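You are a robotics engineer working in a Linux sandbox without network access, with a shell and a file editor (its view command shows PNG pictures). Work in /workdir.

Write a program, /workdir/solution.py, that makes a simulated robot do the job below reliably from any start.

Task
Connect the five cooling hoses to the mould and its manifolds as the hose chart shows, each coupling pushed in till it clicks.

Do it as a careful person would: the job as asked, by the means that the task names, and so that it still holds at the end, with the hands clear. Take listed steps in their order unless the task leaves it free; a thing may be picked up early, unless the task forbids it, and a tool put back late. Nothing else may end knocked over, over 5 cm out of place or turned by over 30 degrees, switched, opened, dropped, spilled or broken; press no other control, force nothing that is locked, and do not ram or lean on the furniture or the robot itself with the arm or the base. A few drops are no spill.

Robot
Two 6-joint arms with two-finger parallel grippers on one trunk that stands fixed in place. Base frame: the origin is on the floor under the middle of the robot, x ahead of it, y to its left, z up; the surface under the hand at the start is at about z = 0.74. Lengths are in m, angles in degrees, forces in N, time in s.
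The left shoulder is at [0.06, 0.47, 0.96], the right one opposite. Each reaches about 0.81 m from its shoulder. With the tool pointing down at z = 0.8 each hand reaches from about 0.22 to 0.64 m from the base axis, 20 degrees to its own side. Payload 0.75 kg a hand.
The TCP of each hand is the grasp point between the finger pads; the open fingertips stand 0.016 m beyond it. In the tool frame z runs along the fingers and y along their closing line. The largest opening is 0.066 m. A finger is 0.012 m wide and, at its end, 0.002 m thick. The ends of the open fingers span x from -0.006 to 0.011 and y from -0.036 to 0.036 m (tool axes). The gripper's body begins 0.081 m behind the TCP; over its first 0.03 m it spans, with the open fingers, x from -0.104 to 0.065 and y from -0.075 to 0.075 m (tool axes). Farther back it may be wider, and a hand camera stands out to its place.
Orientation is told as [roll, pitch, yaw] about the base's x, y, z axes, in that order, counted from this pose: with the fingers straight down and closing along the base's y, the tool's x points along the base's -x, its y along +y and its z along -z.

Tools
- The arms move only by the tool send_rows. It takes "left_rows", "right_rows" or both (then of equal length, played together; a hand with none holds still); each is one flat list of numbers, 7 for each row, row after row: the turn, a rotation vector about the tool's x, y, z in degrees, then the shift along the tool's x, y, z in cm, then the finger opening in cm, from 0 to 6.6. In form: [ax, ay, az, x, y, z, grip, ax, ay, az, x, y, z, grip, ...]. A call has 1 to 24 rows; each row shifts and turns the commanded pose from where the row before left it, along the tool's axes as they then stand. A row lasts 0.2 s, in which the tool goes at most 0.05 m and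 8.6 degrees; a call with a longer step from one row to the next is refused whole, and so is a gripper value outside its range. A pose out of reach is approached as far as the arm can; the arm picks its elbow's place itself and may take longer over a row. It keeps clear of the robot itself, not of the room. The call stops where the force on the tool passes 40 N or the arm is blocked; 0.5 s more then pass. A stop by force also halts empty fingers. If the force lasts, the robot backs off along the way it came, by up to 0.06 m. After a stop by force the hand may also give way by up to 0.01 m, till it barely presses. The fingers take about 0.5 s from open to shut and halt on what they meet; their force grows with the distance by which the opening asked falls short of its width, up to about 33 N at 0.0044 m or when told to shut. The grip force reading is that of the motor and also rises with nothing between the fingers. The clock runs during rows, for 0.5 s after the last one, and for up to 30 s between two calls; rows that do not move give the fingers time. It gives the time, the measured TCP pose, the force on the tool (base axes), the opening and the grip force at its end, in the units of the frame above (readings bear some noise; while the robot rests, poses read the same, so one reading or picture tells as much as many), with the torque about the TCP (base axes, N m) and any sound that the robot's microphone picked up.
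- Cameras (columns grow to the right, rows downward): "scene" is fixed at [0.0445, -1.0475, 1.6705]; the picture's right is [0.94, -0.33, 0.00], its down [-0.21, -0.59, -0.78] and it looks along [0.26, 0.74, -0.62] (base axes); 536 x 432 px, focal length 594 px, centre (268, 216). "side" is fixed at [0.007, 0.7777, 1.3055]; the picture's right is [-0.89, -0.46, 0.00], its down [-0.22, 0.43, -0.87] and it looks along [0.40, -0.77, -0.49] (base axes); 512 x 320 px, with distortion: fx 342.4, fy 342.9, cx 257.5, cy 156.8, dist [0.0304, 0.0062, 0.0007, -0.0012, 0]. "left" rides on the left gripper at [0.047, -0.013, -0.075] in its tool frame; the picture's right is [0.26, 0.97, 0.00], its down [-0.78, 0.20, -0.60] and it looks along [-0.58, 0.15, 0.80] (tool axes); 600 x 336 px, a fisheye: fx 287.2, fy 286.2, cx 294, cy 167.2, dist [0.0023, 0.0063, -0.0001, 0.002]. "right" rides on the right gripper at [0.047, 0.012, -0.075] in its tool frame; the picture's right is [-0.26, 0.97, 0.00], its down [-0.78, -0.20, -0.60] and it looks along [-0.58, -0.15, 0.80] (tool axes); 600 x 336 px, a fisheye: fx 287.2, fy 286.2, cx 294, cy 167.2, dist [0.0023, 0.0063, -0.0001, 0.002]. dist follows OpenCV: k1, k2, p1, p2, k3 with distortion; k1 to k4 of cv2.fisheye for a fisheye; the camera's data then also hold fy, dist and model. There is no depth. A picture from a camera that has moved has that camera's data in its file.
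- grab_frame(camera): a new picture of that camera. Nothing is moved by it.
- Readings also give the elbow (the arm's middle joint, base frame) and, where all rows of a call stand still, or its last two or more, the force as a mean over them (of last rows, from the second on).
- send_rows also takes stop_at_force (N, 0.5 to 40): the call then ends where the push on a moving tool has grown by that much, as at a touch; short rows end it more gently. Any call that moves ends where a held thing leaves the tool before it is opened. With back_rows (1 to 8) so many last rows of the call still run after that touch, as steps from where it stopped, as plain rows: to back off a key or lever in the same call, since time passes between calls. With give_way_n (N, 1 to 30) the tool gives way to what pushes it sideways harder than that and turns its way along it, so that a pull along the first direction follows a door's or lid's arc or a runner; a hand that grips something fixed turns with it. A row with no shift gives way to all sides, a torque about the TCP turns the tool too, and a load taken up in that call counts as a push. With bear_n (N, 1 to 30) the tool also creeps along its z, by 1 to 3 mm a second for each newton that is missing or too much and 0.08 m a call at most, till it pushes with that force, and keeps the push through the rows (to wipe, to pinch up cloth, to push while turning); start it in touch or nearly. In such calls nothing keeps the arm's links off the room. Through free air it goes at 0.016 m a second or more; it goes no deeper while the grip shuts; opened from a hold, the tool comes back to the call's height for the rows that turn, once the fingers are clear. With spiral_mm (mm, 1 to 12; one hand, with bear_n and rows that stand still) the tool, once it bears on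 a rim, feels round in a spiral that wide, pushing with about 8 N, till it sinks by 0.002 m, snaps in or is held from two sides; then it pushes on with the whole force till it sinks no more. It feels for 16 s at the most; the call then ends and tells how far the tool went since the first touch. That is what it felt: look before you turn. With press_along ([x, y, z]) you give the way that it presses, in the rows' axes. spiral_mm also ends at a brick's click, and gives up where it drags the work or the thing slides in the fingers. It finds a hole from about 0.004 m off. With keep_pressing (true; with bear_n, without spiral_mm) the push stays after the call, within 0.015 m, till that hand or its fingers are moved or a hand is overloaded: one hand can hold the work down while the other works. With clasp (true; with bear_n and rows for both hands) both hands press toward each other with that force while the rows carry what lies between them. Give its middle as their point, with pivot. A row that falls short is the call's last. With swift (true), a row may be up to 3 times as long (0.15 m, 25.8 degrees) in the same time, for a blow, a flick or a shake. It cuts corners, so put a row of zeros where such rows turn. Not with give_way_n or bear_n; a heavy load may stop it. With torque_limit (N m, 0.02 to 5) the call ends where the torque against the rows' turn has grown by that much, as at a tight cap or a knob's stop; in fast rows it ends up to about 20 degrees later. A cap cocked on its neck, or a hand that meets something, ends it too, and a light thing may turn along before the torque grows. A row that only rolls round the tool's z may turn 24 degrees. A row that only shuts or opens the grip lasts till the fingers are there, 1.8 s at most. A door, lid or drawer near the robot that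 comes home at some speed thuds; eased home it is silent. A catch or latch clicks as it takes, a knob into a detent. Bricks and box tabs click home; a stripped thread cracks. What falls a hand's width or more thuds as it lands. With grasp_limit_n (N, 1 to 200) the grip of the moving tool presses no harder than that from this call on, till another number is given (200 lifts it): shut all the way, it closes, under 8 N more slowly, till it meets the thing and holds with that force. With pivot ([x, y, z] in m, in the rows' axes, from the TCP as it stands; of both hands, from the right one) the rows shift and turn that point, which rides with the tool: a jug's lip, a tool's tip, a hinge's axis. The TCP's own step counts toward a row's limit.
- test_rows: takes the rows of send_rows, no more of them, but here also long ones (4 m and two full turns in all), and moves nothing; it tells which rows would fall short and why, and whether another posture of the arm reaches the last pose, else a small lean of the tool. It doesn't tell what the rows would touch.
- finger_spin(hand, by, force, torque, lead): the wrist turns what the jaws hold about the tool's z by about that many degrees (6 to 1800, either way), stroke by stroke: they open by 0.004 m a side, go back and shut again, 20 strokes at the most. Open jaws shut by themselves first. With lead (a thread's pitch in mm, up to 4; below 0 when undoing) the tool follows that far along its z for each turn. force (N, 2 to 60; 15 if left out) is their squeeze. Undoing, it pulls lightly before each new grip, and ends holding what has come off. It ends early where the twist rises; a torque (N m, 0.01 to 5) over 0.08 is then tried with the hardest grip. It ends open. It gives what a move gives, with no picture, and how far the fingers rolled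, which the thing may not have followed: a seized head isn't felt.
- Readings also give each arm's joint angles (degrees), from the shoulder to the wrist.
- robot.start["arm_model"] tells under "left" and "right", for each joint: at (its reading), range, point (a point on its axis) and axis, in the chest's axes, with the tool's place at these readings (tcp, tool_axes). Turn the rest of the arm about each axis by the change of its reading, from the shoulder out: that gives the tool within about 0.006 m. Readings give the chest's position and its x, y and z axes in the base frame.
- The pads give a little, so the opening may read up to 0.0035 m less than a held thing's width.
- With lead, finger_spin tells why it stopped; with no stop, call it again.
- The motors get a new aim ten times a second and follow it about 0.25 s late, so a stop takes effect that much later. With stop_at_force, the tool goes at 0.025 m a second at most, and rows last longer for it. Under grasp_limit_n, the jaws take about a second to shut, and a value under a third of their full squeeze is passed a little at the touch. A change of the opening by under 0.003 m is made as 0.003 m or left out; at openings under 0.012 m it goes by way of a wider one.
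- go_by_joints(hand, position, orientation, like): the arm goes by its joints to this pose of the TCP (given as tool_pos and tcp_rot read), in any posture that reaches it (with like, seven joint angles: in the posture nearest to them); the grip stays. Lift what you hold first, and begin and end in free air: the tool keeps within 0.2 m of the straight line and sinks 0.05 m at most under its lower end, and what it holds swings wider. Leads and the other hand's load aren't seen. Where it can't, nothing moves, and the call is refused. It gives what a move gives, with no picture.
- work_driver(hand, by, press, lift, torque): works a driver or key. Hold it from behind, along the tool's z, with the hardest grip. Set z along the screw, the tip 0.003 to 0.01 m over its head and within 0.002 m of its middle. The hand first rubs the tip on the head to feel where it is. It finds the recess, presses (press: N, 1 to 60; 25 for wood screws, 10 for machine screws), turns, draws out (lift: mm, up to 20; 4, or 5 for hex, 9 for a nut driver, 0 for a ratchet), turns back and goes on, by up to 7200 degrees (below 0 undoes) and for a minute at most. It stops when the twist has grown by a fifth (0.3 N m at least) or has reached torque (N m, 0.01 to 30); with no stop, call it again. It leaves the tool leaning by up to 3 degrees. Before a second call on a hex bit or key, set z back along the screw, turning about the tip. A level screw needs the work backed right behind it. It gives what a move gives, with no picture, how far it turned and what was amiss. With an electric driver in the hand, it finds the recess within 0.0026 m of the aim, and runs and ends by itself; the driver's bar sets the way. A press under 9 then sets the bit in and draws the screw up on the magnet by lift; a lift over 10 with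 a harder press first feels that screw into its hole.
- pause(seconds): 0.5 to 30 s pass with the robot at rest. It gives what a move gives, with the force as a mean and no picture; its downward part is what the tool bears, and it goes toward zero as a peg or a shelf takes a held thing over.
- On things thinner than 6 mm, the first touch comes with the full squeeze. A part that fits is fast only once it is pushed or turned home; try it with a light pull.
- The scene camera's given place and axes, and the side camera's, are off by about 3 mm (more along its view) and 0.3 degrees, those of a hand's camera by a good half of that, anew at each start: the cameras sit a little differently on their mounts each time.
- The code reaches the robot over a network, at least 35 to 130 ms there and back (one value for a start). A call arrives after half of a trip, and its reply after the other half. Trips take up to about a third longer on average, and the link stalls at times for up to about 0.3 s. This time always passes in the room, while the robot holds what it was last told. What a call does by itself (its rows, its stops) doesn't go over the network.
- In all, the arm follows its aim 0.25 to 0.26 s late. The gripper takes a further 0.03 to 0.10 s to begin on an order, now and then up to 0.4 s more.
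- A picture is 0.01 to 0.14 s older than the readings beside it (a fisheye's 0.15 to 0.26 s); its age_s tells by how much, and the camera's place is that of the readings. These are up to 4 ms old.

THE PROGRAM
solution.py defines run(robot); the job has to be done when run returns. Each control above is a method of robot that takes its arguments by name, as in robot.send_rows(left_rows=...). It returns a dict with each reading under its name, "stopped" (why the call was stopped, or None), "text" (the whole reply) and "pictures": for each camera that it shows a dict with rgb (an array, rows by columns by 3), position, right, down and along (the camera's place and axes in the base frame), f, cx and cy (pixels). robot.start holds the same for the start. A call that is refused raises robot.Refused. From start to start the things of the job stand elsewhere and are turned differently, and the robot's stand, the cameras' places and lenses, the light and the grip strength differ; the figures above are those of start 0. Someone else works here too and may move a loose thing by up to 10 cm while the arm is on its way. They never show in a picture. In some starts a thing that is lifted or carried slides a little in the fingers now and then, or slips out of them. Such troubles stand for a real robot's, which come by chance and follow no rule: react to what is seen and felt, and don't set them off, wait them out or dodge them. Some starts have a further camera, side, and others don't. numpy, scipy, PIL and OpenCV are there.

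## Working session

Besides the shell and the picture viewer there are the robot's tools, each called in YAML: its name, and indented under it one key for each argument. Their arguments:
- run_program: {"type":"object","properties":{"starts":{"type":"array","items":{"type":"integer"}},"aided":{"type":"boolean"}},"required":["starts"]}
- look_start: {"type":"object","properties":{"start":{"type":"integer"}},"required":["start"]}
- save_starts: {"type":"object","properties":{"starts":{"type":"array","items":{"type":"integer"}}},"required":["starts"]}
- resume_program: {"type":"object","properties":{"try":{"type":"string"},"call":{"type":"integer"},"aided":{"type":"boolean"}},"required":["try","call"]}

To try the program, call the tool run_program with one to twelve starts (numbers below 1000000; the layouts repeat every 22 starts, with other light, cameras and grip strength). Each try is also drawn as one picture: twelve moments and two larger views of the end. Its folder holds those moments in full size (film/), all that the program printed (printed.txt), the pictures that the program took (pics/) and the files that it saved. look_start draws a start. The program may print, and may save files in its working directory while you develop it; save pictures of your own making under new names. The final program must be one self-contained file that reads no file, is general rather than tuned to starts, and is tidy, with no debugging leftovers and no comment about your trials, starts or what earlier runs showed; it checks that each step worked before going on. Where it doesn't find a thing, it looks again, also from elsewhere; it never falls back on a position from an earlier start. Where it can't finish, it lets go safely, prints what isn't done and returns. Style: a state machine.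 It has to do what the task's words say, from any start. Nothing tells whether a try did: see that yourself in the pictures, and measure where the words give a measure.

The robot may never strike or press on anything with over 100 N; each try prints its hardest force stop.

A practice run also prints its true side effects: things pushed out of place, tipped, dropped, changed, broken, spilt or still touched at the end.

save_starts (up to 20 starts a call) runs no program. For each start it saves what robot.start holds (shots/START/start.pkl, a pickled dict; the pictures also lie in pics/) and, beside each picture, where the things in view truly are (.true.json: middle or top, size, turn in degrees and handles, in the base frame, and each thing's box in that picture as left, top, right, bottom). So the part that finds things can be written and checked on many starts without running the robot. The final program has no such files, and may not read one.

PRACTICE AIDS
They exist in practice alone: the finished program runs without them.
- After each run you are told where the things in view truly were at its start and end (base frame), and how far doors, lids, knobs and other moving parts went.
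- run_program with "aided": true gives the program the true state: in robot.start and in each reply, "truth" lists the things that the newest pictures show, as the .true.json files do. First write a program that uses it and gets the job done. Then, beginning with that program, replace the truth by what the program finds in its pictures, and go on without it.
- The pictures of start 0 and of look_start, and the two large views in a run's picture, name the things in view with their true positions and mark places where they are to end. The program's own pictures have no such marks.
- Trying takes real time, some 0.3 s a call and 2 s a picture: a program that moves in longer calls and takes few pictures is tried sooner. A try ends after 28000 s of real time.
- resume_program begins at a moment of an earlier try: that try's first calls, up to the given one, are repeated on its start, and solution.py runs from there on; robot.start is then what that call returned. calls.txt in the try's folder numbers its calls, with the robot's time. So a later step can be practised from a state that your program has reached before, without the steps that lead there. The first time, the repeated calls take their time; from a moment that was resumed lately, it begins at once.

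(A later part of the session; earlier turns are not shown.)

run_program:
  starts: [110,112,113,114,117,118,120,126,127,128,130,131]

```text
start 110: the program ran to its end; ended at 817 s after 617 calls; force stops 0; side effects: none; picture: runs/031_start110/film.png
truly, at the start (base frame, m): blue hose middle [0.402, 0.433, 0.745]; blue coupling middle [0.528, 0.423, 0.748], turned -123.0 degrees; blue coupling middle [0.462, 0.322, 0.748], turned -123.0 degrees; blue hose middle [0.323, 0.094, 0.745]; blue coupling middle [0.439, 0.144, 0.748], turned -95.0 degrees; blue coupling middle [0.428, 0.025, 0.748], turned -95.0 degrees; black hose middle [0.297, 0.005, 0.748]; black coupling middle [0.414, 0.054, 0.748], turned -93.0 degrees; black coupling middle [0.404, -0.058, 0.748], turned -93.0 degrees; red hose middle [0.319, -0.171, 0.745]; red coupling middle [0.437, -0.126, 0.748], turned -97.0 degrees; red coupling middle [0.421, -0.245, 0.748], turned -97.0 degrees; red hose middle [0.372, -0.421, 0.745]; red coupling middle [0.474, -0.347, 0.748], turned -82.0 degrees; red coupling middle [0.49, -0.466, 0.748], turned -82.0 degrees
truly, at the end (base frame, m): blue hose middle [0.405, 0.187, 0.771]; blue coupling middle [0.513, 0.262, 0.79], turned -90.0 degrees; blue coupling middle [0.513, 0.113, 0.79], turned -90.0 degrees; blue hose middle [0.41, 0.118, 0.769]; blue coupling middle [0.513, 0.215, 0.79], turned -90.0 degrees; blue coupling middle [0.513, 0.022, 0.79], turned -89.0 degrees; black hose middle [0.404, 0.0, 0.771]; black coupling middle [0.513, 0.068, 0.79], turned -90.0 degrees; black coupling middle [0.513, -0.067, 0.79], turned -90.0 degrees; red hose middle [0.408, -0.119, 0.774]; red coupling middle [0.513, -0.022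, 0.79], turned -90.0 degrees; red coupling middle [0.513, -0.215, 0.79], turned -90.0 degrees; red hose middle [0.404, -0.187, 0.776]; red coupling middle [0.513, -0.112, 0.79], turned -90.0 degrees; red coupling middle [0.513, -0.262, 0.79], turned -90.0 degrees
[617] All five hoses are connected.
real 746 s

start 112: the program ran to its end; ended at 935 s after 698 calls; force stops 1, the hardest at 40 N; side effects: none; picture: runs/031_start112/film.png
truly, at the start (base frame, m): blue hose middle [0.395, 0.465, 0.745]; blue coupling middle [0.471, 0.567, 0.748], turned -65.0 degrees; blue coupling middle [0.521, 0.458, 0.748], turned -63.0 degrees; blue hose middle [0.316, 0.356, 0.745]; blue coupling middle [0.427, 0.305, 0.748], turned -141.0 degrees; blue coupling middle [0.363, 0.251, 0.748], turned -126.0 degrees; black hose middle [0.258, 0.143, 0.745]; black coupling middle [0.379, 0.182, 0.748], turned -97.0 degrees; black coupling middle [0.359, 0.083, 0.748], turned -91.0 degrees; red hose middle [0.293, -0.004, 0.745]; red coupling middle [0.421, -0.016, 0.748], turned -122.0 degrees; red coupling middle [0.353, -0.114, 0.748], turned -123.0 degrees; red hose middle [0.293, -0.29, 0.745]; red coupling middle [0.353, -0.179, 0.748], turned -57.0 degrees; red coupling middle [0.419, -0.279, 0.748], turned -57.0 degrees
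truly, at the end (base frame, m): blue hose middle [0.354, 0.287, 0.774]; blue coupling middle [0.463, 0.362, 0.79], turned -91.0 degrees; blue coupling middle [0.463, 0.213, 0.79], turned -90.0 degrees; blue hose middle [0.359, 0.218, 0.773]; blue coupling middle [0.463, 0.315, 0.79], turned -90.0 degrees; blue coupling middle [0.463, 0.123, 0.79], turned -90.0 degrees; black hose middle [0.355, 0.101, 0.769]; black coupling middle [0.463, 0.168, 0.79], turned -90.0 degrees; black coupling middle [0.463, 0.033, 0.79], turned -90.0 degrees; red hose middle [0.359, -0.019, 0.774]; red coupling middle [0.463, 0.078, 0.79], turned -90.0 degrees; red coupling middle [0.463, -0.115, 0.79], turned -90.0 degrees; red hose middle [0.354, -0.086, 0.775]; red coupling middle [0.463, -0.012, 0.79], turned -90.0 degrees; red coupling middle [0.463, -0.162, 0.79], turned -90.0 degrees
[698] All five hoses are connected.
real 838 s

start 113: the program ran to its end; ended at 811 s after 627 calls; force stops 0; side effects: none; picture: runs/031_start113/film.png
truly, at the start (base frame, m): blue hose middle [0.458, 0.494, 0.745]; blue coupling middle [0.579, 0.529, 0.748], turned -102.0 degrees; blue coupling middle [0.554, 0.412, 0.748], turned -102.0 degrees; blue hose middle [0.314, 0.288, 0.745]; blue coupling middle [0.44, 0.278, 0.748], turned -123.0 degrees; blue coupling middle [0.375, 0.177, 0.748], turned -123.0 degrees; black hose middle [0.351, 0.057, 0.745]; black coupling middle [0.464, 0.115, 0.748], turned -91.0 degrees; black coupling middle [0.461, -0.004, 0.748], turned -91.0 degrees; red hose middle [0.296, -0.033, 0.748]; red coupling middle [0.399, 0.04, 0.748], turned -79.0 degrees; red coupling middle [0.414, -0.071, 0.748], turned -80.0 degrees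; red hose middle [0.322, -0.234, 0.745]; red coupling middle [0.448, -0.248, 0.748], turned -124.0 degrees; red coupling middle [0.381, -0.347, 0.748], turned -124.0 degrees
truly, at the end (base frame, m): blue hose middle [0.404, 0.237, 0.775]; blue coupling middle [0.513, 0.312, 0.79], turned -90.0 degrees; blue coupling middle [0.513, 0.163, 0.79], turned -90.0 degrees; blue hose middle [0.408, 0.169, 0.772]; blue coupling middle [0.513, 0.265, 0.79], turned -89.0 degrees; blue coupling middle [0.513, 0.073, 0.789], turned -90.0 degrees; black hose middle [0.406, 0.049, 0.767]; black coupling middle [0.513, 0.117, 0.79], turned -89.0 degrees; black coupling middle [0.513, -0.018, 0.79], turned -90.0 degrees; red hose middle [0.409, -0.069, 0.772]; red coupling middle [0.513, 0.027, 0.79], turned -89.0 degrees; red coupling middle [0.513, -0.165, 0.79], turned -90.0 degrees; red hose middle [0.405, -0.137, 0.774]; red coupling middle [0.513, -0.063, 0.79], turned -90.0 degrees; red coupling middle [0.513, -0.212, 0.79], turned -90.0 degrees
[627] All five hoses are connected.
real 734 s

start 114: the program ran to its end; ended at 776 s after 568 calls; force stops 0; side effects: none; picture: runs/031_start114/film.png
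truly, at the start (base frame, m): blue hose middle [0.352, 0.381, 0.745]; blue coupling middle [0.444, 0.467, 0.748], turned -75.0 degrees; blue coupling middle [0.474, 0.351, 0.748], turned -75.0 degrees; blue hose middle [0.319, 0.094, 0.745]; blue coupling middle [0.413, 0.179, 0.748], turned -77.0 degrees; blue coupling middle [0.441, 0.062, 0.748], turned -77.0 degrees; black hose middle [0.329, -0.067, 0.748]; black coupling middle [0.43, 0.006, 0.748], turned -81.0 degrees; black coupling middle [0.448, -0.109, 0.748], turned -82.0 degrees; red hose middle [0.29, -0.078, 0.745]; red coupling middle [0.404, -0.05, 0.748], turned -108.0 degrees; red coupling middle [0.391, -0.162, 0.748], turned -105.0 degrees; red hose middle [0.33, -0.296, 0.745]; red coupling middle [0.455, -0.281, 0.748], turned -112.0 degrees; red coupling middle [0.411, -0.393, 0.748], turned -112.0 degrees
truly, at the end (base frame, m): blue hose middle [0.405, 0.237, 0.774]; blue coupling middle [0.513, 0.312, 0.79], turned -90.0 degrees; blue coupling middle [0.513, 0.163, 0.79], turned -91.0 degrees; blue hose middle [0.409, 0.169, 0.772]; blue coupling middle [0.513, 0.265, 0.79], turned -90.0 degrees; blue coupling middle [0.513, 0.073, 0.79], turned -90.0 degrees; black hose middle [0.404, 0.051, 0.774]; black coupling middle [0.513, 0.118, 0.79], turned -90.0 degrees; black coupling middle [0.513, -0.018, 0.789], turned -90.0 degrees; red hose middle [0.41, -0.069, 0.769]; red coupling middle [0.513, 0.027, 0.79], turned -90.0 degrees; red coupling middle [0.513, -0.165, 0.79], turned -90.0 degrees; red hose middle [0.405, -0.137, 0.771]; red coupling middle [0.513, -0.063, 0.789], turned -90.0 degrees; red coupling middle [0.513, -0.212, 0.79], turned -90.0 degrees
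[568] All five hoses are connected.
real 683 s

start 117: the program ran to its end; ended at 766 s after 595 calls; force stops 2, the hardest at 40 N; side effects: none; picture: runs/031_start117/film.png
truly, at the start (base frame, m): blue hose middle [0.356, 0.434, 0.745]; blue coupling middle [0.435, 0.533, 0.748], turned -67.0 degrees; blue coupling middle [0.482, 0.423, 0.748], turned -67.0 degrees; blue hose middle [0.295, 0.165, 0.745]; blue coupling middle [0.41, 0.216, 0.748], turned -94.0 degrees; blue coupling middle [0.402, 0.096, 0.748], turned -95.0 degrees; black hose middle [0.301, 0.136, 0.748]; black coupling middle [0.428, 0.166, 0.748], turned -102.0 degrees; black coupling middle [0.391, 0.056, 0.748], turned -101.0 degrees; red hose middle [0.342, -0.043, 0.745]; red coupling middle [0.468, -0.028, 0.748], turned -112.0 degrees; red coupling middle [0.424, -0.139, 0.748], turned -112.0 degrees; red hose middle [0.359, -0.32, 0.745]; red coupling middle [0.412, -0.205, 0.748], turned -53.0 degrees; red coupling middle [0.484, -0.301, 0.748], turned -53.0 degrees
truly, at the end (base frame, m): blue hose middle [0.405, 0.287, 0.772]; blue coupling middle [0.513, 0.362, 0.79], turned -91.0 degrees; blue coupling middle [0.513, 0.213, 0.79], turned -90.0 degrees; blue hose middle [0.41, 0.218, 0.769]; blue coupling middle [0.513, 0.315, 0.79], turned -90.0 degrees; blue coupling middle [0.513, 0.123, 0.79], turned -91.0 degrees; black hose middle [0.404, 0.102, 0.771]; black coupling middle [0.513, 0.168, 0.79], turned -90.0 degrees; black coupling middle [0.513, 0.033, 0.79], turned -91.0 degrees; red hose middle [0.408, -0.02, 0.774]; red coupling middle [0.513, 0.077, 0.79], turned -89.0 degrees; red coupling middle [0.513, -0.115, 0.79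], turned -90.0 degrees; red hose middle [0.404, -0.087, 0.775]; red coupling middle [0.513, -0.013, 0.79], turned -89.0 degrees; red coupling middle [0.513, -0.162, 0.79], turned -90.0 degrees
[595] All five hoses are connected.
real 705 s

start 118: the program ran to its end; ended at 804 s after 607 calls; force stops 0; side effects: none; picture: runs/031_start118/film.png
truly, at the start (base frame, m): blue hose middle [0.352, 0.396, 0.748]; blue coupling middle [0.418, 0.497, 0.748], turned -62.0 degrees; blue coupling middle [0.477, 0.41, 0.748], turned -59.0 degrees; blue hose middle [0.348, 0.281, 0.748]; blue coupling middle [0.465, 0.32, 0.748], turned -99.0 degrees; blue coupling middle [0.453, 0.211, 0.748], turned -99.0 degrees; black hose middle [0.359, 0.163, 0.745]; black coupling middle [0.432, 0.268, 0.748], turned -60.0 degrees; black coupling middle [0.484, 0.161, 0.748], turned -63.0 degrees; red hose middle [0.339, 0.034, 0.745]; red coupling middle [0.462, 0.076, 0.748], turned -97.0 degrees; red coupling middle [0.437, -0.041, 0.748], turned -99.0 degrees; red hose middle [0.33, -0.258, 0.745]; red coupling middle [0.454, -0.235, 0.748], turned -108.0 degrees; red coupling middle [0.418, -0.349, 0.748], turned -108.0 degrees
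truly, at the end (base frame, m): blue hose middle [0.404, 0.287, 0.775]; blue coupling middle [0.513, 0.362, 0.79], turned -90.0 degrees; blue coupling middle [0.513, 0.213, 0.79], turned -90.0 degrees; blue hose middle [0.408, 0.219, 0.774]; blue coupling middle [0.513, 0.315, 0.79], turned -90.0 degrees; blue coupling middle [0.513, 0.123, 0.79], turned -90.0 degrees; black hose middle [0.404, 0.1, 0.772]; black coupling middle [0.513, 0.168, 0.79], turned -91.0 degrees; black coupling middle [0.513, 0.033, 0.79], turned -90.0 degrees; red hose middle [0.409, -0.018, 0.771]; red coupling middle [0.513, 0.078, 0.79], turned -90.0 degrees; red coupling middle [0.513, -0.115, 0.79], turned -90.0 degrees; red hose middle [0.405, -0.087, 0.772]; red coupling middle [0.513, -0.013, 0.79], turned -90.0 degrees; red coupling middle [0.513, -0.162, 0.79], turned -89.0 degrees
[607] All five hoses are connected.
real 721 s

start 120: the program ran to its end; ended at 895 s after 634 calls; force stops 1, the hardest at 40 N; side effects: none; picture: runs/031_start120/film.png
truly, at the start (base frame, m): blue hose middle [0.309, 0.475, 0.748]; blue coupling middle [0.398, 0.496, 0.749], turned 120.0 degrees; blue coupling middle [0.401, 0.416, 0.748], turned 40.0 degrees; blue hose middle [0.341, 0.279, 0.745]; blue coupling middle [0.467, 0.3, 0.748], turned -107.0 degrees; blue coupling middle [0.427, 0.187, 0.748], turned -109.0 degrees; black hose middle [0.325, 0.15, 0.745]; black coupling middle [0.451, 0.13, 0.748], turned -127.0 degrees; black coupling middle [0.376, 0.036, 0.748], turned -128.0 degrees; red hose middle [0.329, -0.163, 0.745]; red coupling middle [0.421, -0.076, 0.748], turned -75.0 degrees; red coupling middle [0.452, -0.192, 0.748], turned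 -75.0 degrees; red hose middle [0.402, -0.355, 0.745]; red coupling middle [0.465, -0.246, 0.748], turned -58.0 degrees; red coupling middle [0.528, -0.348, 0.748], turned -58.0 degrees
truly, at the end (base frame, m): blue hose middle [0.436, 0.257, 0.805]; blue coupling middle [0.513, 0.163, 0.79], turned 88.0 degrees; blue coupling middle [0.513, 0.312, 0.79], turned -89.0 degrees; blue hose middle [0.408, 0.169, 0.774]; blue coupling middle [0.513, 0.265, 0.79], turned -90.0 degrees; blue coupling middle [0.513, 0.073, 0.79], turned -90.0 degrees; black hose middle [0.406, 0.053, 0.766]; black coupling middle [0.513, 0.118, 0.79], turned -90.0 degrees; black coupling middle [0.513, -0.017, 0.79], turned -92.0 degrees; red hose middle [0.409, -0.068, 0.772]; red coupling middle [0.513, 0.028, 0.79], turned -90.0 degrees; red coupling middle [0.513, -0.165, 0.79], turned -90.0 degrees; red hose middle [0.405, -0.137, 0.773]; red coupling middle [0.513, -0.062, 0.79], turned -89.0 degrees; red coupling middle [0.513, -0.212, 0.79], turned -90.0 degrees
[634] All five hoses are connected.
real 771 s

start 126: the program ran to its end; ended at 799 s after 604 calls; force stops 0; side effects: none; picture: runs/031_start126/film.png
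truly, at the start (base frame, m): blue hose middle [0.261, 0.334, 0.745]; blue coupling middle [0.323, 0.444, 0.748], turned -58.0 degrees; blue coupling middle [0.387, 0.343, 0.748], turned -58.0 degrees; blue hose middle [0.285, 0.116, 0.748]; blue coupling middle [0.408, 0.142, 0.748], turned -104.0 degrees; blue coupling middle [0.379, 0.035, 0.748], turned -103.0 degrees; black hose middle [0.348, 0.173, 0.745]; black coupling middle [0.465, 0.222, 0.748], turned -95.0 degrees; black coupling middle [0.454, 0.103, 0.748], turned -95.0 degrees; red hose middle [0.319, -0.044, 0.745]; red coupling middle [0.446, -0.045, 0.748], turned -119.0 degrees; red coupling middle [0.388, -0.15, 0.748], turned -119.0 degrees; red hose middle [0.349, -0.32, 0.745]; red coupling middle [0.434, -0.226, 0.748], turned -70.0 degrees; red coupling middle [0.474, -0.339, 0.748], turned -70.0 degrees
truly, at the end (base frame, m): blue hose middle [0.407, 0.17, 0.781]; blue coupling middle [0.513, 0.265, 0.79], turned -90.0 degrees; blue coupling middle [0.513, 0.073, 0.79], turned -91.0 degrees; blue hose middle [0.413, 0.207, 0.776]; blue coupling middle [0.513, 0.312, 0.79], turned -89.0 degrees; blue coupling middle [0.512, 0.162, 0.79], turned -88.0 degrees; black hose middle [0.407, 0.064, 0.771]; black coupling middle [0.513, 0.118, 0.79], turned -90.0 degrees; black coupling middle [0.513, -0.017, 0.79], turned -91.0 degrees; red hose middle [0.41, -0.068, 0.769]; red coupling middle [0.513, 0.027, 0.79], turned -89.0 degrees; red coupling middle [0.513, -0.165, 0.79], turned -90.0 degrees; red hose middle [0.405, -0.137, 0.772]; red coupling middle [0.513, -0.062, 0.79], turned -90.0 degrees; red coupling middle [0.513, -0.212, 0.79], turned -90.0 degrees
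[604] All five hoses are connected.
real 713 s

start 127: the program ran to its end; ended at 774 s after 595 calls; force stops 2, the hardest at 40 N; side effects: none; picture: runs/031_start127/film.png
truly, at the start (base frame, m): blue hose middle [0.356, 0.47, 0.745]; blue coupling middle [0.472, 0.514, 0.748], turned -97.0 degrees; blue coupling middle [0.461, 0.395, 0.748], turned -102.0 degrees; blue hose middle [0.352, 0.332, 0.745]; blue coupling middle [0.482, 0.336, 0.748], turned -115.0 degrees; blue coupling middle [0.423, 0.231, 0.748], turned -116.0 degrees; black hose middle [0.34, -0.076, 0.745]; black coupling middle [0.44, -0.001, 0.748], turned -84.0 degrees; black coupling middle [0.46, -0.127, 0.748], turned -85.0 degrees; red hose middle [0.313, -0.081, 0.747]; red coupling middle [0.439, -0.08, 0.748], turned -114.0 degrees; red coupling middle [0.39, -0.175, 0.748], turned -113.0 degrees; red hose middle [0.381, -0.284, 0.745]; red coupling middle [0.467, -0.191, 0.748], turned -71.0 degrees; red coupling middle [0.505, -0.305, 0.748], turned -71.0 degrees
truly, at the end (base frame, m): blue hose middle [0.404, 0.237, 0.774]; blue coupling middle [0.513, 0.312, 0.79], turned -91.0 degrees; blue coupling middle [0.513, 0.163, 0.79], turned -90.0 degrees; blue hose middle [0.409, 0.167, 0.774]; blue coupling middle [0.513, 0.265, 0.79], turned -89.0 degrees; blue coupling middle [0.513, 0.072, 0.79], turned -90.0 degrees; black hose middle [0.409, 0.03, 0.768]; black coupling middle [0.513, 0.117, 0.79], turned -90.0 degrees; black coupling middle [0.513, -0.018, 0.79], turned -90.0 degrees; red hose middle [0.411, -0.111, 0.774]; red coupling middle [0.513, -0.062, 0.789], turned -91.0 degrees; red coupling middle [0.513, -0.212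, 0.79], turned -90.0 degrees; red hose middle [0.407, -0.068, 0.779]; red coupling middle [0.513, 0.027, 0.79], turned -89.0 degrees; red coupling middle [0.513, -0.165, 0.789], turned -90.0 degrees
[595] All five hoses are connected.
real 699 s

start 128: the program ran to its end; ended at 775 s after 568 calls; force stops 0; side effects: none; picture: runs/031_start128/film.png
truly, at the start (base frame, m): blue hose middle [0.37, 0.536, 0.745]; blue coupling middle [0.494, 0.513, 0.748], turned -129.0 degrees; blue coupling middle [0.419, 0.419, 0.748], turned -129.0 degrees; blue hose middle [0.314, 0.33, 0.745]; blue coupling middle [0.429, 0.347, 0.748], turned -109.0 degrees; blue coupling middle [0.417, 0.274, 0.748], turned -91.0 degrees; black hose middle [0.328, 0.175, 0.745]; black coupling middle [0.456, 0.181, 0.748], turned -116.0 degrees; black coupling middle [0.4, 0.075, 0.748], turned -113.0 degrees; red hose middle [0.377, 0.003, 0.749]; red coupling middle [0.491, 0.068, 0.748], turned -93.0 degrees; red coupling middle [0.484, -0.051, 0.748], turned -93.0 degrees; red hose middle [0.346, -0.22, 0.745]; red coupling middle [0.471, -0.2, 0.748], turned -109.0 degrees; red coupling middle [0.431, -0.313, 0.748], turned -109.0 degrees
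truly, at the end (base frame, m): blue hose middle [0.404, 0.288, 0.775]; blue coupling middle [0.513, 0.362, 0.79], turned -90.0 degrees; blue coupling middle [0.513, 0.213, 0.79], turned -90.0 degrees; blue hose middle [0.408, 0.218, 0.774]; blue coupling middle [0.513, 0.315, 0.79], turned -90.0 degrees; blue coupling middle [0.513, 0.123, 0.79], turned -90.0 degrees; black hose middle [0.404, 0.098, 0.774]; black coupling middle [0.513, 0.168, 0.79], turned -90.0 degrees; black coupling middle [0.513, 0.033, 0.79], turned -90.0 degrees; red hose middle [0.41, -0.025, 0.77]; red coupling middle [0.513, 0.077, 0.79], turned -89.0 degrees; red coupling middle [0.513, -0.115, 0.79], turned -90.0 degrees; red hose middle [0.405, -0.087, 0.772]; red coupling middle [0.513, -0.012, 0.79], turned -90.0 degrees; red coupling middle [0.513, -0.162, 0.79], turned -90.0 degrees
[568] All five hoses are connected.
real 683 s

start 130: the program ran to its end; ended at 785 s after 568 calls; force stops 0; side effects: none; picture: runs/031_start130/film.png
truly, at the start (base frame, m): blue hose middle [0.312, 0.266, 0.745]; blue coupling middle [0.4, 0.356, 0.748], turned -72.0 degrees; blue coupling middle [0.436, 0.242, 0.748], turned -72.0 degrees; blue hose middle [0.369, 0.044, 0.745]; blue coupling middle [0.488, 0.086, 0.748], turned -99.0 degrees; blue coupling middle [0.47, -0.033, 0.748], turned -99.0 degrees; black hose middle [0.307, -0.021, 0.748]; black coupling middle [0.421, 0.033, 0.748], turned -90.0 degrees; black coupling middle [0.416, -0.079, 0.748], turned -91.0 degrees; red hose middle [0.313, -0.225, 0.745]; red coupling middle [0.422, -0.162, 0.748], turned -88.0 degrees; red coupling middle [0.426, -0.282, 0.748], turned -88.0 degrees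; red hose middle [0.262, -0.37, 0.745]; red coupling middle [0.384, -0.339, 0.748], turned -104.0 degrees; red coupling middle [0.355, -0.455, 0.748], turned -104.0 degrees
truly, at the end (base frame, m): blue hose middle [0.405, 0.137, 0.773]; blue coupling middle [0.513, 0.212, 0.79], turned -91.0 degrees; blue coupling middle [0.513, 0.062, 0.79], turned -90.0 degrees; blue hose middle [0.41, 0.069, 0.77]; blue coupling middle [0.513, 0.165, 0.79], turned -90.0 degrees; blue coupling middle [0.513, -0.027, 0.79], turned -90.0 degrees; black hose middle [0.405, -0.052, 0.77]; black coupling middle [0.513, 0.017, 0.79], turned -90.0 degrees; black coupling middle [0.513, -0.118, 0.79], turned -90.0 degrees; red hose middle [0.409, -0.169, 0.774]; red coupling middle [0.513, -0.073, 0.79], turned -90.0 degrees; red coupling middle [0.513, -0.265, 0.79], turned -90.0 degrees; red hose middle [0.404, -0.237, 0.775]; red coupling middle [0.513, -0.163, 0.79], turned -90.0 degrees; red coupling middle [0.513, -0.312, 0.79], turned -89.0 degrees
[568] All five hoses are connected.
real 689 s

start 131: the program ran to its end; ended at 776 s after 580 calls; force stops 0; side effects: none; picture: runs/031_start131/film.png
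truly, at the start (base frame, m): blue hose middle [0.381, 0.321, 0.745]; blue coupling middle [0.501, 0.359, 0.748], turned -101.0 degrees; blue coupling middle [0.479, 0.242, 0.748], turned -101.0 degrees; blue hose middle [0.315, 0.135, 0.745]; blue coupling middle [0.428, 0.191, 0.748], turned -92.0 degrees; blue coupling middle [0.425, 0.071, 0.748], turned -92.0 degrees; black hose middle [0.346, 0.001, 0.745]; black coupling middle [0.472, -0.014, 0.748], turned -125.0 degrees; black coupling middle [0.403, -0.112, 0.748], turned -125.0 degrees; red hose middle [0.31, -0.197, 0.745]; red coupling middle [0.432, -0.162, 0.748], turned -102.0 degrees; red coupling middle [0.407, -0.279, 0.748], turned -102.0 degrees; red hose middle [0.392, -0.408, 0.745]; red coupling middle [0.478, -0.315, 0.748], turned -71.0 degrees; red coupling middle [0.517, -0.429, 0.748], turned -71.0 degrees
truly, at the end (base frame, m): blue hose middle [0.405, 0.137, 0.774]; blue coupling middle [0.513, 0.212, 0.79], turned -90.0 degrees; blue coupling middle [0.513, 0.062, 0.79], turned -90.0 degrees; blue hose middle [0.409, 0.069, 0.773]; blue coupling middle [0.513, 0.165, 0.79], turned -90.0 degrees; blue coupling middle [0.513, -0.027, 0.79], turned -91.0 degrees; black hose middle [0.405, -0.051, 0.767]; black coupling middle [0.513, 0.017, 0.79], turned -90.0 degrees; black coupling middle [0.513, -0.118, 0.79], turned -90.0 degrees; red hose middle [0.408, -0.169, 0.775]; red coupling middle [0.513, -0.073, 0.79], turned -90.0 degrees; red coupling middle [0.513, -0.265, 0.79], turned -90.0 degrees; red hose middle [0.404, -0.236, 0.776]; red coupling middle [0.513, -0.163, 0.79], turned -90.0 degrees; red coupling middle [0.513, -0.312, 0.79], turned -90.0 degrees
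[580] All five hoses are connected.
real 695 s
```

```bash
cd /workdir; for s in 112 117 120 127; do echo == $s; grep -n -B6 -A6 "stopped\|force on" runs/031_start$s/notes.txt | cut -d: -f2- | sed 's/^[0-9]*-//' | cut -c1-150 | head -40; done; grep -c entry runs/031*/notes.txt
```

```text
== 112
[329]   press 19/5.0 [12.3  0.6 -0.5] [-23.8   8.2  -0.5]   b0.8 [ 0.6 -1.1]
[330]   press 19/5.0 [12.4  0.5 -0.5] [-27.2  12.2   0.8]   b1.2 [ 0.6 -1.1]
[331]   press 20/5.0 [13.7  0.6 -0.4] [-27.1  13.2   2.4]   b1.6 [ 0.8 -0.9]
[332]   press 20/5.0 [14.1  0.5 -0.5] [-23.5   7.1   1.6]   b2.0 [ 0.9 -1. ]
[333]   press 22/7.0 [14.3  0.4 -0.5] [-24.8   8.9   2.2]   b2.0 [ 1.  -0.9]
[334]   press 22/7.0 [18.3  0.5 -0.9] [-20.6   5.7   0.3] snap  b2.4 [ 1.  -0.6]
[335]   press 20/7.5 [18.1  0.2 -0.7] [ 7.1 -8.9  3. ]  stopped in row 3 (left hand): the force on the tool passed its limit at 40 N (the readings are
[336]   press 10/0.0 [18.3  0.6 -0.8] [-21.9  12.4  -2.7]   b0.0 [-0.2 -0.9]
[337]   press 0/0.0 [18.2  0.4 -0.5] [  7.  -11.9   2.7]   b0.0 [-0.1  0.1]
[338]   press -6/-0.0 [18.1  0.3 -0.2] [ 16.5 -14.7  -2.7]   b0.0 [-0.4  0.5]
[339]   press 0/0.0 [18.   0.4 -0.4] [-5.1  6.8 -2.8]   b0.0 [-0.7 -0.1]
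[339] -- let_go
[341] -- survey
== 117
[497]   press 16/2.4 [10.1 -0.2  0.4] [-19.4  -3.4   3.8]   b0.4 [-0.7 -0.2]
[498]   press 18/4.5 [10.4  0.1  0.3] [-14.4   2.    3. ]   b0.4 [-0.7 -0.1]
[499]   press 20/6.5 [10.6  0.2  0.3] [-16.6  -0.5   3.9]   b0.4 [-1.  -0.2]
[500]   press 22/8.8 [10.8  0.2  0.3] [-21.1  -7.7   1.7]   b0.4 [-1.  -0.1]
[501]   press 24/10.8 [10.8  0.3  0.3] [-27.2 -14.2  -0.2]   b0.4 [-1.1 -0.1]
[502]   press 25/10.8 [11.5  0.5  0.4] [-22.4  -8.1   0.4]   b0.8 [-1.1 -0.1]
[503]   press 27/13.0 [11.7  0.6  0.5] [1.7 1.9 2. ]  stopped in row 3 (right hand): the force on the tool passed its limit at 40 N (the readings are 
[504]   press 0/0.0 [9.9 0.4 0.7] [-11.  -14.   -0.4]   b0.0 [-0.1  0. ]
[505]   press -6/-0.0 [ 7.7  0.6 -0.2] [10.5  6.7 -1.9]   b0.0 [-0.   0.3]
[506]   press -10/-0.0 [-34.7  34.5  -4.2] [ 6.7 10.3 -2.4]   b0.0 [ 4.  -1.1]
[507]   press 0/0.0 [-32.2  32.1  -0.8] [ -8.7 -13.5   1.4]   b0.0 [-0.4  0.8]
[508] -- aim
[509]   held [-3.4 -0.2 11.2] [-0.98   0.     0.201] 22.8 SLID
-
[525]   press 18/5.0 [ 9.8 -0.   1.4] [-26.3 -12.9   3.6]   b0.4 [ 0.1 -0. ]
[526]   press 19/5.0 [10.5  0.   0.1] [-27.4 -14.7   5.1]   b0.8 [-0. -0.]
[527]   press 19/5.0 [12.   0.6 -2. ] [-8.5  7.8  6.1]   b1.2 [-0.2  0.1]
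[528]   press 21/7.0 [12.2  0.4 -2.2] [-13.5   0.6   1.3]   b1.2 [-0.4  0.1]
[529]   press 23/9.4 [12.5  0.6 -2.1] [-6.1  8.1 -2. ]   b1.2 [-0.5  0.2]
[530]   press 25/11.4 [17.7 -0.   1.2] [-5.7  8.5 -4.8] snap  b1.2 [-0.6  0.8]
[531]   press 22/9.4 [17.6  0.2  0.1] [13.7 14.9  1.6]  stopped in row 3 (right hand): the force on the tool passed its limit at 40 N (the readings ar
[532]   press 11/0.0 [17.6  0.2 -0.1] [-24.8 -14.   -1.1]   b0.0 [ 0.6 -0.3]
[533]   press 0/0.0 [17.7  0.3 -0.4] [4.4 4.3 4.4]   b0.0 [-0.  -0.2]
[534]   press -6/-0.0 [17.7  0.4 -0.5] [19.9 14.6  1.6]   b0.0 [-0.2  0.2]
[535]   press 0/0.0 [17.7  0.4 -0.7] [0.1 1.6 3.1]   b0.0 [0.1 0.1]
[535] -- let_go
[537] -- survey
== 120
[538]   press 18/3.6 [10.2 -0.4  1.6] [-27.1 -10.    1.9]   b0.0 [-0.1 -0.2]
[539]   press 18/3.2 [10.6 -0.2  1.6] [-24.9  -8.    4.5]   b0.4 [-0.  -0.1]
[540]   press 19/3.2 [11.5 -0.1  0.6] [-24.5  -5.9   6.4]   b0.8 [-0.3 -0.1]
[541]   press 19/3.2 [11.8 -0.1 -0.6] [-23.6  -5.2   7.5]   b1.2 [-0.4  0. ]
[542]   press 20/3.2 [12.5  0.2 -1.3] [-25.4  -7.5   5.6]   b1.6 [-0.4  0.1]
[543]   press 20/3.6 [12.8  0.2 -1.4] [-22.4  -5.3   5. ]   b2.0 [-0.7  0.1]
[544]   press 22/6.5 [12.6  0.6 -0.9] [4.1 4.5 2.3]  stopped in row 3 (right hand): the force on the tool passed its limit at 40 N (the readings are f
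[545]   press 0/0.0 [10.8  0.4 -1. ] [-12.7 -13.4  -1.3]   b0.0 [ 0.5 -0.4]
[546]   press -6/-0.0 [ 9.7  0.8 -1. ] [17.7 11.9 -1. ]   b0.0 [-0.2 -0. ]
[547]   press -10/-0.0 [-26.5  33.3  -4.5] [ 5.9  7.2 -0.9]   b0.0 [ 3.9 -0.8]
[548]   press 0/0.0 [-24.9  30.8  -1.2] [-11.6 -14.    1.3]   b0.0 [-0.5  0.6]
[549] -- aim
[550]   held [-2.9 -0.  10.6] [-0.987  0.004  0.159] 23.4 SLID
== 127
[388]   press 8/0.0 [ 3.3 -0.2 -0.1] [-20.8 -10.8  -0.5]   b0.0 [ 0.3 -0.7]
[389]   press 10/0.0 [ 4.9  0.  -0.2] [-17.6  -5.7  -1.3]   b0.0 [ 0.3 -0.6]
[390]   press 14/1.8 [ 8.7 -0.4  0.9] [-14.3   0.   -2.2]   b0.0 [0.2 0.1]
[391]   press 18/6.8 [ 9.7 -0.2  0.9] [-30.6 -16.   -2. ]   b0.0 [-0.1 -0. ]
[392]   press 18/6.3 [10.3  0.   1. ] [-17.1  -1.9   0.2]   b0.4 [-0.5 -0. ]
[393]   press 20/9.0 [10.5  0.1  0.9] [-23.9  -8.2   1.7]   b0.4 [-0.5  0. ]
[394]   press 21/8.5 [10.4  0.   1.1] [-5.5 -6.5 -0.3]  stopped in row 3 (right hand): the force on the tool passed its limit at 40 N (the readings ar
[395]   press 0/0.0 [10.3 -0.   1.2] [-11.5 -13.2  -0.2]   b0.0 [-0.5 -0. ]
[396]   press -6/-0.0 [ 9.3 -0.   1.3] [16.   9.5  0.3]   b0.0 [-0.8  0.2]
[397]   press -10/-0.0 [-35.9  38.5  -2.2] [ 5.4  8.3 -1.6]   b0.0 [ 5.  -0.7]
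[398]   press 0/0.0 [-32.5  37.8   2.3] [-12.2 -16.1   1.8]   b0.0 [-0.3  1.1]
[399] -- aim
[400]   held [-1.8 -0.3 12.4] [-0.968 -0.01   0.25 ] 27.6 
-
[415]   press 14/1.4 [9.7 0.2 0.6] [-27.2  -9.7  -0.4]   b0.0 [-0.2  0.1]
[416]   press 14/1.4 [11.   0.6 -0.7] [-4.6 12.4  3.5]   b0.4 [-0.3  0.2]
[417]   press 18/6.3 [11.1  0.6 -0.6] [-14.8   2.    1.1]   b0.4 [-0.5  0.2]
[418]   press 20/9.5 [11.2  0.6 -0.5] [-22.5  -8.7  -1.9]   b0.4 [-0.6  0.2]
[419]   press 22/12.1 [12.1  0.7  0.5] [-10.1   3.6  -2.3]   b0.4 [-0.9  0.2]
[420]   press 24/15.0 [15.6  0.2  1.2] [-24.7 -11.4  -8.2] snap  b0.4 [-0.7  0.6]
[421]   press 22/12.1 [15.5  0.2  0.9] [10.   9.8  2.6]  stopped in row 3 (right hand): the force on the tool passed its limit at 40 N (the readings a
[422]   press 11/0.0 [15.6  0.3  0.8] [-13.3  -1.2  -0.3]   b0.0 [0.3 0. ]
[423]   press 0/0.0 [15.3  0.1  1.2] [-8.  -9.3 -3.1]   b0.0 [-0.1 -0.1]
[424]   press -6/-0.0 [15.2  0.1  1.2] [19.4 11.9 -1.5]   b0.0 [-0.2 -0.1]
[425]   press 0/0.0 [15.3  0.2  1. ] [1.5 0.8 1.6]   b0.0 [ 0.1 -0.3]
[425] -- let_go
[427] -- survey
runs/031_start110/notes.txt:3
runs/031_start112/notes.txt:0
runs/031_start113/notes.txt:3
runs/031_start114/notes.txt:3
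runs/031_start117/notes.txt:0
runs/031_start118/notes.txt:3
runs/031_start120/notes.txt:6
runs/031_start126/notes.txt:6
runs/031_start127/notes.txt:3
runs/031_start128/notes.txt:3
runs/031_start130/notes.txt:3
runs/031_start131/notes.txt:3
```

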